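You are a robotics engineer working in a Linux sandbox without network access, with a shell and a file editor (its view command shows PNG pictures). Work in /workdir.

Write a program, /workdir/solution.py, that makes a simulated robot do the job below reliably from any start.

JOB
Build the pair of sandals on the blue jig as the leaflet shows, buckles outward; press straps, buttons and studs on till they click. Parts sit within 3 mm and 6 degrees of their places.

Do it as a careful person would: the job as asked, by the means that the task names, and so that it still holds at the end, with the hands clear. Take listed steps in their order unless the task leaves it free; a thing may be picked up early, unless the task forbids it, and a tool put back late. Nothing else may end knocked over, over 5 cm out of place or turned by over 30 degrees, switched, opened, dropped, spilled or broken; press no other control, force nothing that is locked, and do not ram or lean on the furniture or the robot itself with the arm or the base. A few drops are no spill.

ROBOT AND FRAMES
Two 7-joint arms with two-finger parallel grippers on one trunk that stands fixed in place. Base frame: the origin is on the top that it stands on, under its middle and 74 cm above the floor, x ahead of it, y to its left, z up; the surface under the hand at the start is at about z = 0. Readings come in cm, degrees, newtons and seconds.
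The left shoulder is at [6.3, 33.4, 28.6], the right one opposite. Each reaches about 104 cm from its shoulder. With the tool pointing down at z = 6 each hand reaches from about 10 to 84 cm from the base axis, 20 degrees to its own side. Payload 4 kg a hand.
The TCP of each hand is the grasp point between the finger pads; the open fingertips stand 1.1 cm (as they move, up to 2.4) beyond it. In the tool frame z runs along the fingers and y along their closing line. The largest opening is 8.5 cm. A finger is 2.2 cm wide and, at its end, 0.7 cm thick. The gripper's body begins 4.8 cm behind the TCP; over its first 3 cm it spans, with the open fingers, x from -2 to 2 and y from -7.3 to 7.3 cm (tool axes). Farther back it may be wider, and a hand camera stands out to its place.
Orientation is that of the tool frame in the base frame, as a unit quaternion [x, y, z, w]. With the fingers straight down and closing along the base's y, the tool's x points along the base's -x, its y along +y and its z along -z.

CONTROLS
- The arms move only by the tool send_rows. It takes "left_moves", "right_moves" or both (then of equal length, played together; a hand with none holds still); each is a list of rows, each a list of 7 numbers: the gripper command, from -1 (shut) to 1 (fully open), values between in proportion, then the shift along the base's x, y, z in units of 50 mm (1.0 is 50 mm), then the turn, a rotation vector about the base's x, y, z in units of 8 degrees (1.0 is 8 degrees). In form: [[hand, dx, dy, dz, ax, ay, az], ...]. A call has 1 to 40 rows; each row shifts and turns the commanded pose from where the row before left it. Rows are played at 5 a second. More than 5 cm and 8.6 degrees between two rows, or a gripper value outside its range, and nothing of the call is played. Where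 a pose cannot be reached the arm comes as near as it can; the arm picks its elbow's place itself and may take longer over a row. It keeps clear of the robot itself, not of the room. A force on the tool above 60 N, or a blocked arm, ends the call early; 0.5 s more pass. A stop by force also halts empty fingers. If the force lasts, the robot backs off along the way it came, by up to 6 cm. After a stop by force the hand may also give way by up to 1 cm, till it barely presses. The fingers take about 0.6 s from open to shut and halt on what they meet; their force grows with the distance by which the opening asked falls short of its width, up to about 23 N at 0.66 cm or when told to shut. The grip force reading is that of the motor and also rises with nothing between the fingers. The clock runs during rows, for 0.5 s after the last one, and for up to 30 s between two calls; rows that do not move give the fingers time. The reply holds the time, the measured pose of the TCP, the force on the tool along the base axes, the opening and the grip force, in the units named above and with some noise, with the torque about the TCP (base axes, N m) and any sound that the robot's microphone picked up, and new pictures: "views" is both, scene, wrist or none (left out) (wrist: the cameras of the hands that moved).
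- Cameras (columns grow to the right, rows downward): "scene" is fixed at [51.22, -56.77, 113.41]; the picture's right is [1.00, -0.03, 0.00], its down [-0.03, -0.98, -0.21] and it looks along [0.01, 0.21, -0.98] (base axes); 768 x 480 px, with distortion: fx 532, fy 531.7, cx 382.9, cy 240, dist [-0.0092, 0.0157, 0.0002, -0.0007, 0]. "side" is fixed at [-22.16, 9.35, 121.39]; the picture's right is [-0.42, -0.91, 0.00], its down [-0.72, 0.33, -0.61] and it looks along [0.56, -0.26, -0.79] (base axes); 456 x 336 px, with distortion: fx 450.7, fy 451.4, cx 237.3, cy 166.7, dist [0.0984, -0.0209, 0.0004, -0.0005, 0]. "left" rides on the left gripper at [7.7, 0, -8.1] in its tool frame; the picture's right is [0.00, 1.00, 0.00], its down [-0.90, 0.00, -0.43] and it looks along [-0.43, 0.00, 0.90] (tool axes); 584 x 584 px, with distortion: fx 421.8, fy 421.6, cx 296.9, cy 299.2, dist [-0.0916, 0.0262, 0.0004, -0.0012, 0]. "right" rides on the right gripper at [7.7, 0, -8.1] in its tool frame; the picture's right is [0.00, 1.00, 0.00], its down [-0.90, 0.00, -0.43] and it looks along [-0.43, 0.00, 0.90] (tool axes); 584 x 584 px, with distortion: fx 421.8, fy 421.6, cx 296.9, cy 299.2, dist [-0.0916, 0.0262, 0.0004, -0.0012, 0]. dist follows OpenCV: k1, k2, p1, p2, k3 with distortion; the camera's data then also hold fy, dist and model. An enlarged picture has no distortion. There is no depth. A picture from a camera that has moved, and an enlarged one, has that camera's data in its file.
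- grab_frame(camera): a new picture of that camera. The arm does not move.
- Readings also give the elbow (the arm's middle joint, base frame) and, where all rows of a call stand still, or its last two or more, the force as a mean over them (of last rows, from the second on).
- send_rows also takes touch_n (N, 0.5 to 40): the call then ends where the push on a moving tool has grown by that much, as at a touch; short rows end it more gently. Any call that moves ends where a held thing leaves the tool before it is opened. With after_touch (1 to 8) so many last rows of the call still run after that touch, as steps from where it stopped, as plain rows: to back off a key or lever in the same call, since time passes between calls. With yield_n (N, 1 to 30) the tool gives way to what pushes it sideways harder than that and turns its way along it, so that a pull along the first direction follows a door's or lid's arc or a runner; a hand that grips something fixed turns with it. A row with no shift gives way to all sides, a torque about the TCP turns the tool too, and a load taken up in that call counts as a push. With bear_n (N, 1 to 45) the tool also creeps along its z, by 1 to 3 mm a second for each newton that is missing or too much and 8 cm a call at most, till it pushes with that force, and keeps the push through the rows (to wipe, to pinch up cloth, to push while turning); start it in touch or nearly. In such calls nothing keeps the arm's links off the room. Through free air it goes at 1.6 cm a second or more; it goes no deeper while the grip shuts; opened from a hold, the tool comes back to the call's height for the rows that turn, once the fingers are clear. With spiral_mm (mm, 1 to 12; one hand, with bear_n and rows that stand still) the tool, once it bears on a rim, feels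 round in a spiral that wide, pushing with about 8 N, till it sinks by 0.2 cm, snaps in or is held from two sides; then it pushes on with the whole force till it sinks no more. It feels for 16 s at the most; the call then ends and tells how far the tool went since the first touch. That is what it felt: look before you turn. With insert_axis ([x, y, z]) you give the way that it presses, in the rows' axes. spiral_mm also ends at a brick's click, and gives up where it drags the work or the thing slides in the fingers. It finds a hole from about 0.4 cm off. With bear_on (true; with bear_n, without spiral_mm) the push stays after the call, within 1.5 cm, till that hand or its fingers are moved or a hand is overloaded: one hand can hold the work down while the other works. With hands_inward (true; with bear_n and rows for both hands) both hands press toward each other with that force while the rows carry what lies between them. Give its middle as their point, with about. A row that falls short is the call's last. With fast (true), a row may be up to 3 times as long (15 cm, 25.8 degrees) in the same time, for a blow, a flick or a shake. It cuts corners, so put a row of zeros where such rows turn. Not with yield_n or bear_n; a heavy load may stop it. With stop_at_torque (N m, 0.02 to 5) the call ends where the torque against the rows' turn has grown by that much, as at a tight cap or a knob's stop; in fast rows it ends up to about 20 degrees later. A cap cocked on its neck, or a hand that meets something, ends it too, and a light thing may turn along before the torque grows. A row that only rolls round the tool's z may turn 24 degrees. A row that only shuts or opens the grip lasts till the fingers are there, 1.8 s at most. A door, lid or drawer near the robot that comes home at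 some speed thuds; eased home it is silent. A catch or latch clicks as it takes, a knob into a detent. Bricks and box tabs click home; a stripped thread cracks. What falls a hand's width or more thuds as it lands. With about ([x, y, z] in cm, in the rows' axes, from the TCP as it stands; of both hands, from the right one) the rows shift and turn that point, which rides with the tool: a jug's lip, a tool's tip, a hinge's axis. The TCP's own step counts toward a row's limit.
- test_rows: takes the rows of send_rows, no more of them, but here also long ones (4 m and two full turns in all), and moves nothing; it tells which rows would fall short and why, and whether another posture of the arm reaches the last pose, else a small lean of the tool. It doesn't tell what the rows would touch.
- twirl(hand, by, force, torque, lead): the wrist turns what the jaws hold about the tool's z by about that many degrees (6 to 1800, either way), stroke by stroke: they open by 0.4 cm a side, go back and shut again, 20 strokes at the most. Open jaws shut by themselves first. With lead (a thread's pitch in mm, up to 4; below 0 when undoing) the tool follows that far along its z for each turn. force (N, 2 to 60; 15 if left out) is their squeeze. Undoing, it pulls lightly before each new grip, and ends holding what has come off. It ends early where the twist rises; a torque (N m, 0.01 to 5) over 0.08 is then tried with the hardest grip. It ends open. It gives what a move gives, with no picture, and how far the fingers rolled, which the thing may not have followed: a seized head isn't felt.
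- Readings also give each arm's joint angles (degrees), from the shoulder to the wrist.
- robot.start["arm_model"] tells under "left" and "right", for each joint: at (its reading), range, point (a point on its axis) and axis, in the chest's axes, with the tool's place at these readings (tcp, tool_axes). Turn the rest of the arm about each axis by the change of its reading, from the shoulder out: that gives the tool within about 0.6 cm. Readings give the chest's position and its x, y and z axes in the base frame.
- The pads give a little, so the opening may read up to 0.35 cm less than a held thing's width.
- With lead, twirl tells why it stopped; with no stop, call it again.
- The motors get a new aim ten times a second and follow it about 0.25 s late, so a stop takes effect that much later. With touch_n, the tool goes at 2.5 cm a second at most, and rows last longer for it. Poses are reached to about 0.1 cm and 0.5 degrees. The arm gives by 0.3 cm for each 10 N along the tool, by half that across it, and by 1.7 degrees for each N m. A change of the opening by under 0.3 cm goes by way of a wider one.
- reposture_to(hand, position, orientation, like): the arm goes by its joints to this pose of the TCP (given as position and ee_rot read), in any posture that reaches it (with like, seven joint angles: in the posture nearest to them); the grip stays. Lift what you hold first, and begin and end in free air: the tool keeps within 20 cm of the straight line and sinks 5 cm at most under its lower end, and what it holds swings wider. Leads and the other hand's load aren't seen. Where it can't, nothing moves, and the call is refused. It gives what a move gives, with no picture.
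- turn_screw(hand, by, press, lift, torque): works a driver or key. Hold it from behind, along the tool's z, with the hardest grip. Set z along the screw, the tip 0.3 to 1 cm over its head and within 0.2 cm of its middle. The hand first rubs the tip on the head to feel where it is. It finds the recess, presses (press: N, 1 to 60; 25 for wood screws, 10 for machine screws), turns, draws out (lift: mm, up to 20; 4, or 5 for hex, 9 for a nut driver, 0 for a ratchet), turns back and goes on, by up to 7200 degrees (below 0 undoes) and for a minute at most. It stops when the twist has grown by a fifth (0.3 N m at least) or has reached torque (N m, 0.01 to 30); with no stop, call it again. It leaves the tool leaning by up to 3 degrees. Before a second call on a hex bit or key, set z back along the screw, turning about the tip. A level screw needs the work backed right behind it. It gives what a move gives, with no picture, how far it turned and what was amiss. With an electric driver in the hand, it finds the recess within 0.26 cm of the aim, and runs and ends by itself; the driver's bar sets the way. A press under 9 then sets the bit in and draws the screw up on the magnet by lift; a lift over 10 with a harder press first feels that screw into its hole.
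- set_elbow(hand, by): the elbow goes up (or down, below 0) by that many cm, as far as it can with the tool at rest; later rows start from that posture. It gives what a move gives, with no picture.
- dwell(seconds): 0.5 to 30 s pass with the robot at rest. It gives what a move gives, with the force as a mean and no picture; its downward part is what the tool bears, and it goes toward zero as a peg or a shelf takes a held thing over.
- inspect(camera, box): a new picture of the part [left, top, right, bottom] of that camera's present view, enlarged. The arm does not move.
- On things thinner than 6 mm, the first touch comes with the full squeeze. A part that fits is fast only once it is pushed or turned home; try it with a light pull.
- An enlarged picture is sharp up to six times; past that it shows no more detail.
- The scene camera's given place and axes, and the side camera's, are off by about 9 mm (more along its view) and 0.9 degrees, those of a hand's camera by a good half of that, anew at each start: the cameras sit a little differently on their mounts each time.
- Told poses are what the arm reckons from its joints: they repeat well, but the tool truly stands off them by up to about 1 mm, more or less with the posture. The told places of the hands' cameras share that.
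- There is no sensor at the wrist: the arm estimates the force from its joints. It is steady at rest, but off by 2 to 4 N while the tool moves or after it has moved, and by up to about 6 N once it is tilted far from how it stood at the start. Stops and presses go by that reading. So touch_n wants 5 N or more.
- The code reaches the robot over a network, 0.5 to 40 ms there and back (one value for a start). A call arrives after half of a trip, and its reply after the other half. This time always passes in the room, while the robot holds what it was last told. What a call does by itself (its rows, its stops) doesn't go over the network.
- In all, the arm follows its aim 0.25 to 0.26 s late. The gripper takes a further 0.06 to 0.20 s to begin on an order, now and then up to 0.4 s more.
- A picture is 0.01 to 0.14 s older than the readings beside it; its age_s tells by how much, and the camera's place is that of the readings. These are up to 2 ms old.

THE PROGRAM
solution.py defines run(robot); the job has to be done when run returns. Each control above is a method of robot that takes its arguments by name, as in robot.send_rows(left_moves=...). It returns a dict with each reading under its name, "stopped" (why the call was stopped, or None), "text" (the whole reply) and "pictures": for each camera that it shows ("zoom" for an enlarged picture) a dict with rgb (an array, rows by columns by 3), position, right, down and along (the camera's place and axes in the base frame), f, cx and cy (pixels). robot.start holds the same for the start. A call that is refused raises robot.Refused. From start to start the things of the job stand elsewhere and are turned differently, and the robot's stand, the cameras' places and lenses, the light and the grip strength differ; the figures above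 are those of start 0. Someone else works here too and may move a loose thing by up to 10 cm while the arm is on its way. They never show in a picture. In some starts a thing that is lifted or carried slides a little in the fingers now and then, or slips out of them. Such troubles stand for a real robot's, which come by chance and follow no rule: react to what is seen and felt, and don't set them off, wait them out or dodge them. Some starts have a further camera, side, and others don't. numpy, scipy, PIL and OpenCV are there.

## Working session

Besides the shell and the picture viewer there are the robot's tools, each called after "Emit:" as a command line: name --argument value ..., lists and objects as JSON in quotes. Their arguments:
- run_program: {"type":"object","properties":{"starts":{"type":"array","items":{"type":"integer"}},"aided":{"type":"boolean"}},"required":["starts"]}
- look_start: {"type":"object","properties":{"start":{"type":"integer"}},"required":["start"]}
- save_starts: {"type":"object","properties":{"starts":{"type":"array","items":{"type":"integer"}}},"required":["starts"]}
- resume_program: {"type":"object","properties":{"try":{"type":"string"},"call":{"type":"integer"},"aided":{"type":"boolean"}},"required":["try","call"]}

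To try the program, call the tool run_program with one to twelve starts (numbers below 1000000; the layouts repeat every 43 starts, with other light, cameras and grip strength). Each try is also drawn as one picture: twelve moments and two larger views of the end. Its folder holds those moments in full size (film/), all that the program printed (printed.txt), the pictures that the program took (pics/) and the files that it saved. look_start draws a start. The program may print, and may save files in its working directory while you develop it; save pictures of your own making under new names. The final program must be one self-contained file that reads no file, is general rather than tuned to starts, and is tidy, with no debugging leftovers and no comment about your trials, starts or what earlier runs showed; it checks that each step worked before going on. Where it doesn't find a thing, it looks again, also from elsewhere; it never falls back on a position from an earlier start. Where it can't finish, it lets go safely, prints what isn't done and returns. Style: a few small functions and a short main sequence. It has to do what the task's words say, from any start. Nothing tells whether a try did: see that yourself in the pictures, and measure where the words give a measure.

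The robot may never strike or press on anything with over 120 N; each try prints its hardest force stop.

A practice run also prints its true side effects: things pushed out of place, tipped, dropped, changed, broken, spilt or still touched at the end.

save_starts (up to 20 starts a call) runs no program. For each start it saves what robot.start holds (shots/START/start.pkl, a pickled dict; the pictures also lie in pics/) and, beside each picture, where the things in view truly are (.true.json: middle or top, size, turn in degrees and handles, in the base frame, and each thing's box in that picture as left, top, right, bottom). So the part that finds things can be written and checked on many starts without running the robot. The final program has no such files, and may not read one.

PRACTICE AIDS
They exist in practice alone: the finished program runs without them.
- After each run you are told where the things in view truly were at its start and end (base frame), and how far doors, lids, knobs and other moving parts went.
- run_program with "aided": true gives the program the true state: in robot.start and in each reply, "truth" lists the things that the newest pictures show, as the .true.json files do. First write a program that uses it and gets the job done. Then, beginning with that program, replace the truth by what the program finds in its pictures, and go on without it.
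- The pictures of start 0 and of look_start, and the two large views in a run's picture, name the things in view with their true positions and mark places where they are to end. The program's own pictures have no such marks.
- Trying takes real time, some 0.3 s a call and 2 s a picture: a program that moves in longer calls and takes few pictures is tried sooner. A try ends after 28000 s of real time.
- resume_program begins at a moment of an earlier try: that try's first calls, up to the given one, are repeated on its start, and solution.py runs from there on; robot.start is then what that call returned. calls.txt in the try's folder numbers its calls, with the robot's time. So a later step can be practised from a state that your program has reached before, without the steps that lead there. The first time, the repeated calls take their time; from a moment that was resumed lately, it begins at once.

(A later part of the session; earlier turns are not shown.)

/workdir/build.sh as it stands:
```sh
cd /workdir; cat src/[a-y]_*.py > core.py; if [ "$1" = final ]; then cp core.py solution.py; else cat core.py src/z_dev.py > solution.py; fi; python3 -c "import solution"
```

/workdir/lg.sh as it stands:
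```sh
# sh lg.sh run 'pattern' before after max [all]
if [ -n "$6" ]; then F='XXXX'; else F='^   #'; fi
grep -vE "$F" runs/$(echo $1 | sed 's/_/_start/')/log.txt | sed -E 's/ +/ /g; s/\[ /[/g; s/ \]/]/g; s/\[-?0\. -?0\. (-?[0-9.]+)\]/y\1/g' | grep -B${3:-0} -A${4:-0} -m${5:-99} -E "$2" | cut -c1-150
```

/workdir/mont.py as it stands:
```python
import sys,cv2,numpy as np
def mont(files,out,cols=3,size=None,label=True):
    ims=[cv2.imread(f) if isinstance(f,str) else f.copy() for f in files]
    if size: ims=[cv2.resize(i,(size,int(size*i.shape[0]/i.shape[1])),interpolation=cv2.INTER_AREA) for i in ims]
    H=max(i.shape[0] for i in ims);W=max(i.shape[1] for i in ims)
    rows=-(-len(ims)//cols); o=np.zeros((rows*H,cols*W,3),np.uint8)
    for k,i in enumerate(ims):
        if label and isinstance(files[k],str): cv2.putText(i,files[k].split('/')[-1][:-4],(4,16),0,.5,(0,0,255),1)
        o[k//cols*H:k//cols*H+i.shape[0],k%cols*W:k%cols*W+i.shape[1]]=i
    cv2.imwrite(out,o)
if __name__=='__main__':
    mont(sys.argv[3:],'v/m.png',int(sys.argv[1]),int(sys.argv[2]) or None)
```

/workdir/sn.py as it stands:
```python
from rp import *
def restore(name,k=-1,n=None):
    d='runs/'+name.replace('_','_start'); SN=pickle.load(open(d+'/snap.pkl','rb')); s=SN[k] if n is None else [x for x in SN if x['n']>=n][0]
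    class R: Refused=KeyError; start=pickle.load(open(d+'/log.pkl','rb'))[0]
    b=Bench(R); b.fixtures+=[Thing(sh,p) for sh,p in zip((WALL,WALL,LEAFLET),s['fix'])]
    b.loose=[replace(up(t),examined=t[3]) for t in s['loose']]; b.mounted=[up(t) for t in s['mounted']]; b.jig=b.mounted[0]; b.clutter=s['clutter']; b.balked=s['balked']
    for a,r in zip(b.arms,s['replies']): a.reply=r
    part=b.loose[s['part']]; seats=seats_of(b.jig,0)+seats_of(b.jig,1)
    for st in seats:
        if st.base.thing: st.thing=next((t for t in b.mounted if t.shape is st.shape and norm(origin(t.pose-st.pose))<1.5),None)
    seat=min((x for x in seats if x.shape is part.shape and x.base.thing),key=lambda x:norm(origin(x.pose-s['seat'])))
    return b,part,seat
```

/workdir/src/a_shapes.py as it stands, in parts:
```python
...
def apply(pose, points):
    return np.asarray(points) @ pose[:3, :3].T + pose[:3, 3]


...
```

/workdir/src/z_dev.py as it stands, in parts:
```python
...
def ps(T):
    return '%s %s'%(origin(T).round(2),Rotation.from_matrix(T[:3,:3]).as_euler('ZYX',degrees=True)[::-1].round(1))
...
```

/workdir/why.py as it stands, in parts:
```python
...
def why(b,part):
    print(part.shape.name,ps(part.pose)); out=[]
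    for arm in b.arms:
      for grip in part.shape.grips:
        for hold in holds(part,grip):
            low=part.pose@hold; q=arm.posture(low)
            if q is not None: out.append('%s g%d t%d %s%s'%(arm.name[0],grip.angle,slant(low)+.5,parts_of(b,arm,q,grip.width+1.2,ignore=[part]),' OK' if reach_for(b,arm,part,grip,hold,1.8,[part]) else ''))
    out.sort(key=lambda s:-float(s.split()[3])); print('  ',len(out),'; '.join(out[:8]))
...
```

```bash
cd /workdir && cat rp.py sh2.py; ls; ls runs | tr '\n' ' '; du -sh runs; df -h . | tail -1; python3 why.py
```

```text
import os,pickle,glob,cv2,numpy as np,io,contextlib
import solution as S
from solution import *
from mont import mont
class Stop(BaseException): pass
class Replay:
    replay=1
    class Refused(Exception): pass
    def __init__(s,name,upto=1e9):
        s.start,s.log=pickle.load(open(glob.glob(f'runs/{name}/log.pkl')[0],'rb')); s.i=0; s.upto=upto; s.png=sorted(glob.glob(f'runs/{name}/pics/*zoom.png'),key=lambda f:int(f.split('/')[-1].split('_')[0]))
    def __getattr__(s,name):
        def call(**kw):
            if s.i>=min(len(s.log),s.upto): raise Stop
            n,k,r=s.log[s.i]; s.i+=1
            if n!=name: print('DIVERGED at',s.i,n,name); raise Stop
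            if isinstance(r,str): raise s.Refused(r)
            return dict(r,pictures={c:dict(p,rgb=cv2.imread(s.png.pop(0))[...,::-1].copy() if s.png else cv2.imdecode(p['rgb'],1)) for c,p in r['pictures'].items()})
        return call
def replay(name,upto=1e9,quiet=True):
    S.NPIC[0]=0
    with contextlib.redirect_stdout(io.StringIO()) if quiet else contextlib.nullcontext():
        try: S.run(Replay(name,upto))
        except Stop: pass
def img(v): return np.clip(v.rgb[...,::-1]*255,0,255).astype(np.uint8).copy()
def draw(im,v,th,col=(0,255,0),label=None,others=()):
    for u in v.project(Sight(v,th.shape.colour,others).contour(th)[0]): cv2.circle(im,tuple(np.round(u).astype(int).tolist()),0 if v.scale(th.centre)<25 else 1,col,-1)
    if label: cv2.putText(im,label,tuple((v.project(th.centre)+[-20,-10]).astype(int).tolist()),0,.4,(0,255,255))
    return im
def truth(s):
    import reach; return reach.truth(s)

from types import SimpleNamespace as NS
NAME={s.name:s for s in PARTS+[JIG]+[v for v in vars(S).values() if isinstance(v,Shape)]}
def up(t): return Thing(NAME[t[0]],t[1],t[2])
class Run:
    def __init__(s,name):
        s.dir=glob.glob(f'runs/{name}')[0]; s.start,s.log=pickle.load(open(s.dir+'/log.pkl','rb')); V,s.fits,s.mounts=pickle.load(open(s.dir+'/fits.pkl','rb')); s.V={v['n']:v for v in V}
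        s.off={h:np.array(s.start[h+'_position'])-origin(View(s.start['pictures'][h]).tool) for h in s.mounts}
        if os.path.exists(s.dir+'/m2.pkl'): s.mounts=pickle.load(open(s.dir+'/m2.pkl','rb'))
    def view(s,n):
        v=s.V[n]; p=s.log[n-1][2]['pictures']['zoom']
        w=View(dict(p,rgb=cv2.imdecode(p['rgb'],1)),NS(name=v['arm'],gap=v['gap'],gains=v['gains'],mount=s.mounts[v['arm']],offset=s.off[v['arm']])); w.n=n; return w
    def sights(s,f): return [Sight(s.view(n),NAME[f['a'][0]].colour,[up(t) for t in o if t[0] in NAME]) for n,o in f['sights']]
    def show(s,n,prior=False,crop=1):
        v=s.view(n); im=img(v); k=0
        for f in s.fits:
            if f['n']!=n: continue
            si=s.sights(f)[-1]
            for th,col in ((f['a'],(0,0,255)),(f['b'],[(0,255,0),(255,0,0)][k%2]))[not prior:]:
                for u in v.project(si.contour(up(th))[0]): cv2.circle(im,tuple(np.round(u).astype(int).tolist()),1,col,-1)
            k+=1; cv2.putText(im,'%s %s %.2f'%(f['who'],f['b'][0],f['b'][2]),(60,20*k),0,.65,(0,255,255),2)
        cv2.putText(im,str(n),(2,20),0,.65,(0,255,255),2)
        return im
if __name__=='__main__':
    import sys
    r=Run(sys.argv[1]); ns=list(map(int,sys.argv[2:])); mont([r.show(n,True) for n in ns],'v/m.png',min(len(ns),4),400 if len(ns)>2 else 584)
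from rp import *
import sys
ims=[];R={}
for a in sys.argv[1:]:
    if '_' in a: r=R.setdefault(a,None) or Run(a.replace('_','_start')); continue
    ims.append(r.show(int(a),True))
mont(ims,'v/m.png',min(len(ims),4),400)
build.sh
cal20.pkl
core.py
ds.pkl
ds3.pkl
e1.py
e2.py
e3.py
e4.py
e5.py
e6.py
e7.py
e8.py
e9.py
ed.py
ins.pkl
jigs.pkl
lg.sh
lib0.py
mc.py
mc.txt
mont.py
off.py
pics
reach.py
ref.py
ref2.py
ref3.py
rp.py
runs
sh2.py
shots
sim.py
slips.pkl
sn.py
solution.py
src
src_012
start0
stats.py
t1.py
t10.py
t11.py
t12.py
t13.py
t14.py
t15.py
t16.py
t17.py
t18.py
t19.py
t2.py
t20.py
t21.py
t22.py
t23.py
t24.py
t25.py
t26.py
t27.py
t28.py
t29.py
t3.py
t30.py
t31.py
t4.py
t5.py
t6.py
t7.py
t8.py
t9.py
v
why.py
003_start2 004_start20 005_start20 006_start20 007_start0 008_start0 008_start23 009_start0 009_start28 009_start9 010_start0 010_start28 010_start9 011_start20 012_start0 012_start1 012_start3 012_start4 012_start6 012_start7 013_start4 014_start4 015_start0 015_start3 015_start6 015_start7 1.5G	runs
/dev/vda        252G  3.2G   78G   4% /
[[-175.0, 175.0], [-126.0, 126.0], [-175.0, 175.0], [2.0, 145.0], [-175.0, 175.0], [-117.0, 117.0], [-175.0, 175.0]]
right sole [  4.1  -22.27  -0.07] [  -0.     0.  -118.9]
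   40 r g0 t30 3.3 table OK; r g0 t30 2.2 large flower OK; l g0 t42 1.3 l-camera pole OK; l g0 t42 0.5 l-camera pole OK; l g0 t42 0.5 table OK; l g0 t42 0.5 table OK; r g0 t42 0.5 table OK; r g0 t42 0.5 table OK
15 [ 28.5  -50.01   0.5 ] left sole [ 21.7  -32.61   0.  ] [  0.   0. -81.]
   40 l g0 t0 -0.1 jig; l g0 t10 -0.2 jig; l g0 t20 -0.3 jig; l g0 t30 -0.3 jig; l g0 t42 -0.3 jig; l g0 t20 -0.3 jig; l g0 t30 -0.3 jig; l g0 t42 -0.3 jig
32 [ 53.68 -27.57   0.5 ] right heel strap [ 95.87 -35.87   0.  ] [  0.    0.  -11.9]
   6 r g-90 t42 4.4 small flower OK; r g-90 t42 4.4 small flower OK; r g-110 t42 4.4 large flower OK; r g-110 t42 4.4 table OK; r g-70 t42 3.2 h-wall OK; r g-70 t42 2.8 large flower OK
44 [34.75 -2.    0.5 ] right toe strap [ 10.94 -40.98   0.  ] [   0.    0. -116.]
   81 l g40 t30 -1.0 idle; l g40 t30 -1.0 idle; r g20 t42 -1.8 l-wall; l g60 t42 -1.9 idle; l g60 t42 -1.9 idle; l g60 t30 -2.6 idle; l g60 t30 -2.6 idle; l g60 t20 -2.7 idle
88 [30.   -7.49  0.5 ] left heel strap [  1.61 -43.97   0.  ] [ 0.   0.  62.2]
   46 l g70 t30 -3.0 idle; l g70 t30 -3.0 idle; l g70 t42 -3.2 idle; l g70 t42 -3.2 idle; l g0 t42 -3.9 l-camera pole; l g0 t42 -3.9 l-camera pole; r g50 t30 -4.3 l-wall; l g180 t42 -4.5 l-camera pole
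27 [ 34.  -20.    0.5] right footbed [ 29.38 -51.72   1.7 ] [  0.   0. -83.]
   10 r g0 t0 3.7 right sole OK; r g0 t0 3.7 right sole OK; r g0 t10 3.6 right sole OK; r g0 t20 3.6 right sole OK; r g0 t10 3.6 right sole OK; r g0 t20 3.6 right sole OK; r g0 t30 3.5 right sole OK; r g0 t30 3.5 right sole OK
28 [30.   -7.49  0.5 ] left middle strap [  2.7  -44.54   0.  ] [  0.    0.  -44.6]
   68 r g-40 t42 1.8 h-wall OK; l g-20 t30 -2.9 idle; l g-20 t30 -2.9 idle; l g-20 t42 -3.0 idle; l g-20 t42 -3.0 idle; l g0 t42 -4.1 idle; l g0 t42 -4.1 idle; l g0 t42 -4.2 idle
9 [ 22.5  -38.75   0.5 ] right footbed [ 21.89 -66.02   1.7 ] [  0.   0. -87.]
   18 r g0 t0 1.8 right sole OK; r g0 t0 1.8 right sole OK; r g0 t10 1.7 right sole OK; r g0 t10 1.7 right sole OK; r g0 t10 1.7 right sole OK; r g0 t10 1.7 right sole OK; r g0 t20 1.6 right sole OK; r g0 t20 1.6 right sole OK
23 [ 28.75 -31.5    0.5 ] right footbed [ 26.28 -63.53   1.7 ] [  0.   0. -78.]
   18 r g0 t10 3.3 right sole OK; r g0 t20 3.3 right sole OK; r g0 t30 3.3 right sole OK; r g0 t10 3.3 right sole OK; r g0 t20 3.3 right sole OK; r g0 t30 3.3 right sole OK; r g0 t0 3.2 right sole OK; r g0 t10 3.2 right sole OK
```

View /workdir/start0/pics/000_scene.png

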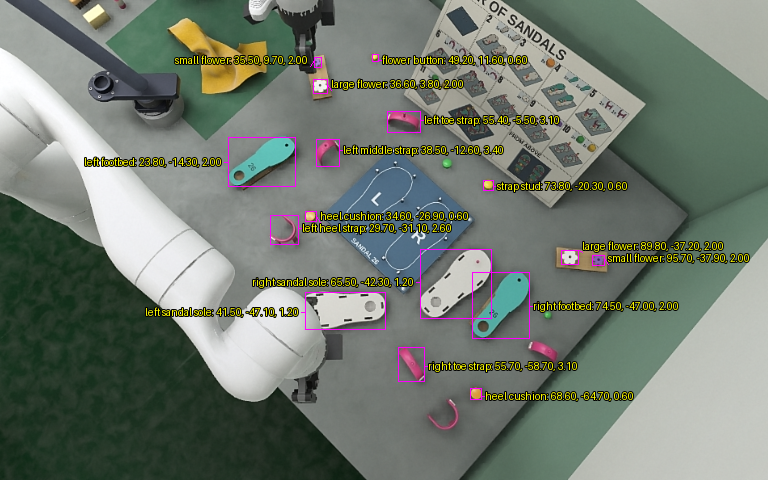

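```bash
cd /workdir && sh build.sh && cat mc.txt | grep -E "FAIL|hops" | cut -c1-220; cat reach.py | head -30
```

```text
9 142s right footbed hops 3; large flower hops 3
15 30s FAIL left sole [ 21.7 -32.6] [-17.03  -7.45] neither hand can bring the lef
23 60s right footbed hops 3
27 17s FAIL right footbed [ 29.4 -51.8] [31.8  -4.35] the right arm has no free way
28 16s FAIL left middle strap [  2.7  -44.54] [ 36.07 -28.33] the right arm has no free way
32 23s FAIL right heel strap [ 95.61 -37.08] [36.38 23.18] neither hand can bring the rig
39 174s right footbed hops 3; large flower hops 3
43 219s left toe strap hops 3
44 10s FAIL right toe strap [ 10.94 -40.98] [ 38.98 -23.56] neither hand can bring the rig
45 14s FAIL left sole [ 21.7 -32.6] [-17.03  -7.45] neither hand can bring the lef
53 43s right footbed hops 3
57 24s FAIL right footbed [ 29.4 -51.8] [31.8  -4.35] the right arm has no free way
58 22s FAIL right middle strap [  2.7  -44.54] [ 36.07 -28.33] the right arm has no free way
62 23s FAIL right heel strap [ 95.61 -37.08] [36.38 23.18] neither hand can bring the rig
69 133s right footbed hops 3; large flower hops 3
74 16s FAIL right toe strap [ 10.94 -40.98] [ 38.98 -23.56] neither hand can bring the rig
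75 21s FAIL left sole [ 21.7 -32.6] [-17.03  -7.45] neither hand can bring the lef
83 94s right footbed hops 3
87 24s FAIL right footbed [ 29.4 -51.8] [31.8  -4.35] the right arm has no free way
88 17s FAIL left heel strap [  2.7  -44.54] [ 36.07 -28.33] neither hand can bring the lef
import json,pickle,glob,numpy as np
from scipy.spatial.transform import Rotation as Rot
def truth(s):
    th={}
    for f in sorted(glob.glob(f'shots/{s}/pics/*.true.json'))[::-1]:
        for t in json.load(open(f))['things']: th.setdefault((t['name'],tuple(t['centre'])),t)
    return list(th.values())
def fk(m,q):
    R=np.eye(3);t=np.zeros(3);pts=[];axes=[]
    for a,p,ax,x in zip(m['at'],m['point'],m['axis'],q):
        p=R@np.array(p)+t; ax=R@np.array(ax); ax/=np.linalg.norm(ax);pts.append(p);axes.append(ax)
        r=Rot.from_rotvec(ax*np.radians(x-a)).as_matrix(); R=r@R; t=r@(t-p)+p
    return R@np.array(m['tcp'])+t,R@np.array(m['tool_axes']).T,np.array(pts),np.array(axes)
if __name__=='__main__':
  for s in range(30):
    out=[]
    for t in truth(s):
        c=np.array(t['centre'][:2]); dl=np.linalg.norm(c-[6,33]); dr=np.linalg.norm(c-[6,-33])
        if not(26<dl<70 or 26<dr<70): out.append('%s %d/%d'%(t['name'],dl,dr))
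        if np.linalg.norm(c)<18: out.append('POLE %s %s'%(t['name'],c))
        if min(dl,dr)<18: out.append('BASE %s %d/%d'%(t['name'],dl,dr))
    print(s,'; '.join(out))
  d=pickle.load(open('shots/0/start.pkl','rb'))
  np.set_printoptions(precision=2,suppress=True)
  for h in('left','right'):
    p,R,pts,ax=fk(d['arm_model'][h],[0]*7);print(p,R.tolist(),np.c_[pts,ax],sep='\n')
```

```bash
cd /workdir && cat mont.py; python3 -c "
import cv2,numpy as np
ims=[cv2.imread(f'shots/{s}/pics/000_scene.png') for s in (14,28,9,15)]
cv2.imwrite('v/m.png',np.vstack([np.hstack(ims[:2]),np.hstack(ims[2:])]))"; python3 reach.py | head -30 | cut -c1-260
```

```text
import sys,cv2,numpy as np
def mont(files,out,cols=3,size=None,label=True):
    ims=[cv2.imread(f) if isinstance(f,str) else f.copy() for f in files]
    if size: ims=[cv2.resize(i,(size,int(size*i.shape[0]/i.shape[1])),interpolation=cv2.INTER_AREA) for i in ims]
    H=max(i.shape[0] for i in ims);W=max(i.shape[1] for i in ims)
    rows=-(-len(ims)//cols); o=np.zeros((rows*H,cols*W,3),np.uint8)
    for k,i in enumerate(ims):
        if label and isinstance(files[k],str): cv2.putText(i,files[k].split('/')[-1][:-4],(4,16),0,.5,(0,0,255),1)
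        o[k//cols*H:k//cols*H+i.shape[0],k%cols*W:k%cols*W+i.shape[1]]=i
    cv2.imwrite(out,o)
if __name__=='__main__':
    mont(sys.argv[3:],'v/m.png',int(sys.argv[1]),int(sys.argv[2]) or None)
0 heel cushion 116/70; large flower 109/83; small flower 114/89
1 right footbed 110/73; large flower 110/83; small flower 115/89; left toe strap 70/15; BASE left toe strap 70/15; right toe strap 92/71
2 large flower 110/80; small flower 116/86; right toe strap 113/89
3 POLE left heel strap [13.6 -7.4]
4 POLE left footbed [17.6 -1.9]; BASE left toe strap 15/57; POLE strap stud [8.7 4.2]
5 small flower 98/74; BASE left toe strap 15/58; POLE left middle strap [12.7  2.9]; POLE flower button [ 8.6 13.6]
6 POLE heel cushion [ 9.1 -4.5]; BASE right sandal sole 53/13; BASE left heel strap 17/63
7 large flower 94/71; small flower 100/75; POLE left middle strap [10.5  3.5]; right toe strap 92/83
8 large flower 97/75; small flower 103/78; POLE left heel strap [15.   1.7]
9 BASE left sandal sole 52/13; POLE left middle strap [ 7.3 -5.2]; POLE left heel strap [10.7  4.1]
10 large flower 98/71; small flower 104/76; right toe strap 98/82
11 POLE right sandal sole [10.5 -9.4]; POLE left toe strap [ 1.6 12.6]; left middle strap 24/76
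12 BASE left sandal sole 69/17; heel cushion 100/83; large flower 96/70; small flower 102/74; POLE left heel strap [14.8  2.8]
13 small flower 99/73; POLE left middle strap [ 7.2 -6.1]
14 POLE heel cushion [17.2  2.3]; left heel strap 23/75; POLE flower button [ 4.2 15.7]; BASE flower button 17/48; right toe strap 74/9; BASE right toe strap 74/9
15 BASE left sandal sole 67/15; left middle strap 79/14; BASE left middle strap 79/14
16 POLE left sandal sole [ 13.7 -10.1]; right footbed 70/25; POLE left middle strap [ 6.9 13.4]; left heel strap 24/71; BASE right toe strap 68/9
17 small flower 94/70
18 left heel strap 14/76; BASE left heel strap 14/76
19 large flower 99/79; small flower 103/80; right toe strap 87/72
20 BASE left footbed 16/61; POLE right sandal sole [11.6 -6.5]; right footbed 71/23; heel cushion 79/25; BASE left heel strap 12/69
21 POLE left toe strap [12.1 -2.8]; POLE left heel strap [12.8 10. ]
22 right sandal sole 70/23; right footbed 77/20; BASE right middle strap 57/16
23 BASE left heel strap 53/13
24 large flower 98/72; small flower 104/76; POLE left heel strap [ 7.8 -7.9]; POLE strap stud [15.5  3.3]; right toe strap 110/86
25 right toe strap 88/24
26 BASE right footbed 68/16; left toe strap 12/71; BASE left toe strap 12/71; left middle strap 22/76; POLE left heel strap [9.4 9.5]; POLE flower button [14.1 -2.7]
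27 POLE left sandal sole [ 10.5 -14.4]; right sandal sole 75/19; POLE left heel strap [11.   6.1]
28 POLE left sandal sole [10.9 12.1]; POLE right sandal sole [  4.7 -17.2]; BASE right sandal sole 50/15; right footbed 75/23; BASE left heel strap 17/64; right toe strap 77/11; BASE right toe strap 77/11
29 POLE heel cushion [ 7.4 -0.4]; right sandal sole 86/25; POLE flower button [  3.1 -15.4]; BASE flower button 48/17
```

View /workdir/v/m.png

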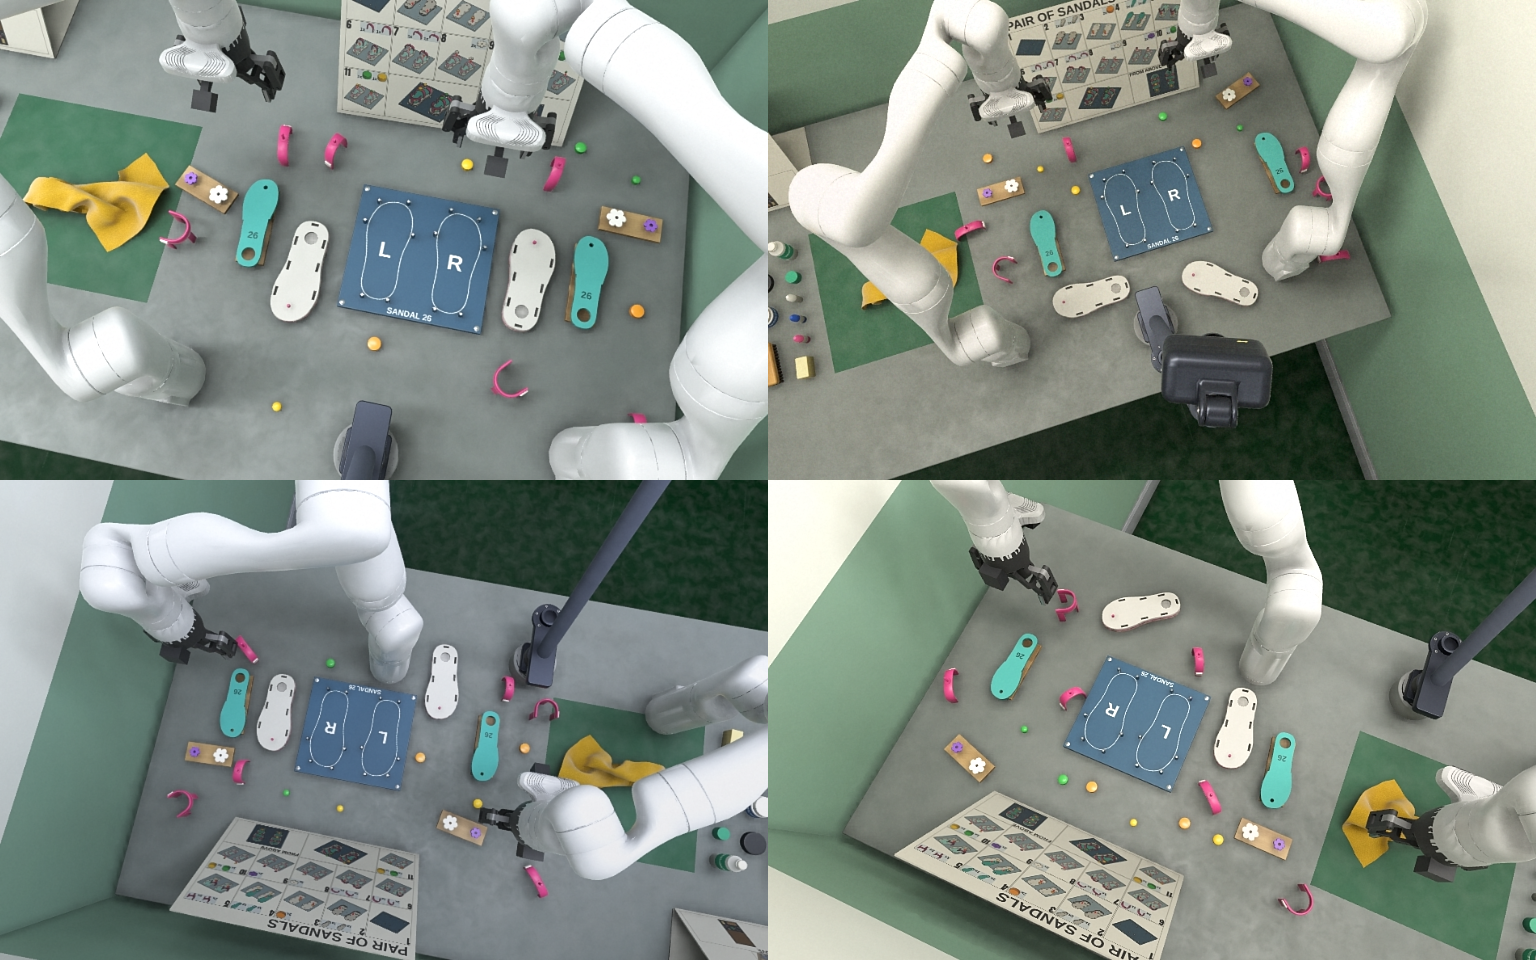

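```bash
cd /workdir && tail -qn1 runs/015_start*/printed.txt; for s in 0 6 7; do echo == $s; sh lg.sh 015_$s 'Setback' 2 0 3; done; python3 -c "
from why import *
b,part,seat=restore('015_0'); why(b,part)
for t in b.loose:
    if norm(t.centre-part.centre)<14: print(t.shape.name,ps(t.pose),round(t.support,2),t.examined, apply(inv(t.pose),part.centre))
"
```

```text
END sim 390 real 681 cpu 65 pics 90
END sim 1022 real 1522 cpu 81 pics 172
END sim 286 real 524 cpu 80 pics 56
END sim 1400 real 2114 cpu 372 pics 304
== 0
 fit #129 pick_up heel cushion [-0. 0.03 -0.] y-1.4 1.00
 load #132 [-0.03 0. -0.] y-0. 1.00
Setback: the heel cushion slipped out of the fingers.
--
 see #152 #154 yellow button (1.00) -> yellow button [49.19 11.62 -0.] y-3.5 1.00 cpu 0.1
 see #168 #170 heel cushion (0.68) -> heel cushion [68.03 -48.67 -0.04] y-3.3 0.97 cpu 2.3
Setback: neither hand can bring the heel cushion to its place.
 see #172 #174 heel cushion (0.97) -> heel cushion [68.03 -48.68 -0.] y-0.3 0.99 cpu 0.1
Setback: neither hand can bring the heel cushion to its place.
== 6
PLAN right sole [10.26 -19.81 -0.] y-112.4 0.83 left tilt 10 cost 89 55 home cpu 0.2
 fit #81 pick_up right sole [-0.13 -0.2 0.] y-1.4 0.05
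Setback: the right sole is no longer where it was.
 see #86 #89 right sole (0.83) -> right sole [4.04 -22.2 0.] y-118.5 0.80 cpu 0.4
PLAN right sole [4.04 -22.2 0.] y-118.5 0.8 right tilt 30 cost 389 161 RELAY [31.34 7.58 -0.] y-90. cpu 0.8
Setback: the right arm has no free way.
 see #91 #93 right sole (0.80) -> right sole [4.14 -22.21 -0.] y-118.8 0.84 cpu 0.5
PLAN right sole [4.14 -22.21 -0.] y-118.8 0.84 right tilt 30 cost 401 161 RELAY [31.34 7.58 -0.] y-90. cpu 0.8
Setback: the right arm has no free way.
== 7
 fit #51 pick_up left sole [-0.01 -0.04 -0.] y-0. 0.96
 load #54 [-0.01 0.01 -0.] y-0.4 0.95
Setback: the left sole slipped out of the fingers.
--
 fit #172 pick_up left footbed [-0.01 0.02 0.] y0. 0.97
 load #175 [0.01 0.06 0.] y-0.7 0.98
Setback: the left footbed slipped out of the fingers.
--
 fit #298 pick_up left middle strap [-0. 0.03 -0.] y-0.1 0.99
 load #301 [0.04 0.03 -0.] y0.5 0.97
Setback: the left middle strap slipped out of the fingers.
heel cushion [ 68.03 -48.67  -0.  ] [-0.   0.   1.3]
   88 r g0 t0 -0.3 right footbed; r g0 t10 -0.3 right footbed; r g0 t20 -0.3 right footbed; r g0 t30 -0.3 right footbed; r g0 t10 -0.3 right footbed; r g0 t20 -0.3 right footbed; r g0 t30 -0.3 right footbed; r g0 t42 -0.3 right footbed
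right footbed [ 74.49 -46.97   1.7 ] [  0.    0.  -41.5] 0.91 False [-3.71 -5.55 -1.06]
heel cushion [ 73.37 -44.63   0.  ] [0. 0. 0.] 0.29 False [-5.33 -4.04  0.64]
yellow button [ 71.2  -51.56   0.  ] [ -0.   -0.  -41.7] 0.53 False [-4.28  0.04  0.64]
heel cushion [ 68.03 -48.67  -0.  ] [-0.   0.   1.3] 0.99 True [ 0.   -0.    0.65]
```

```bash
cd /workdir && python3 sh2.py 015_0 168 170 015_6 86 89
```

```text
(no output)
```

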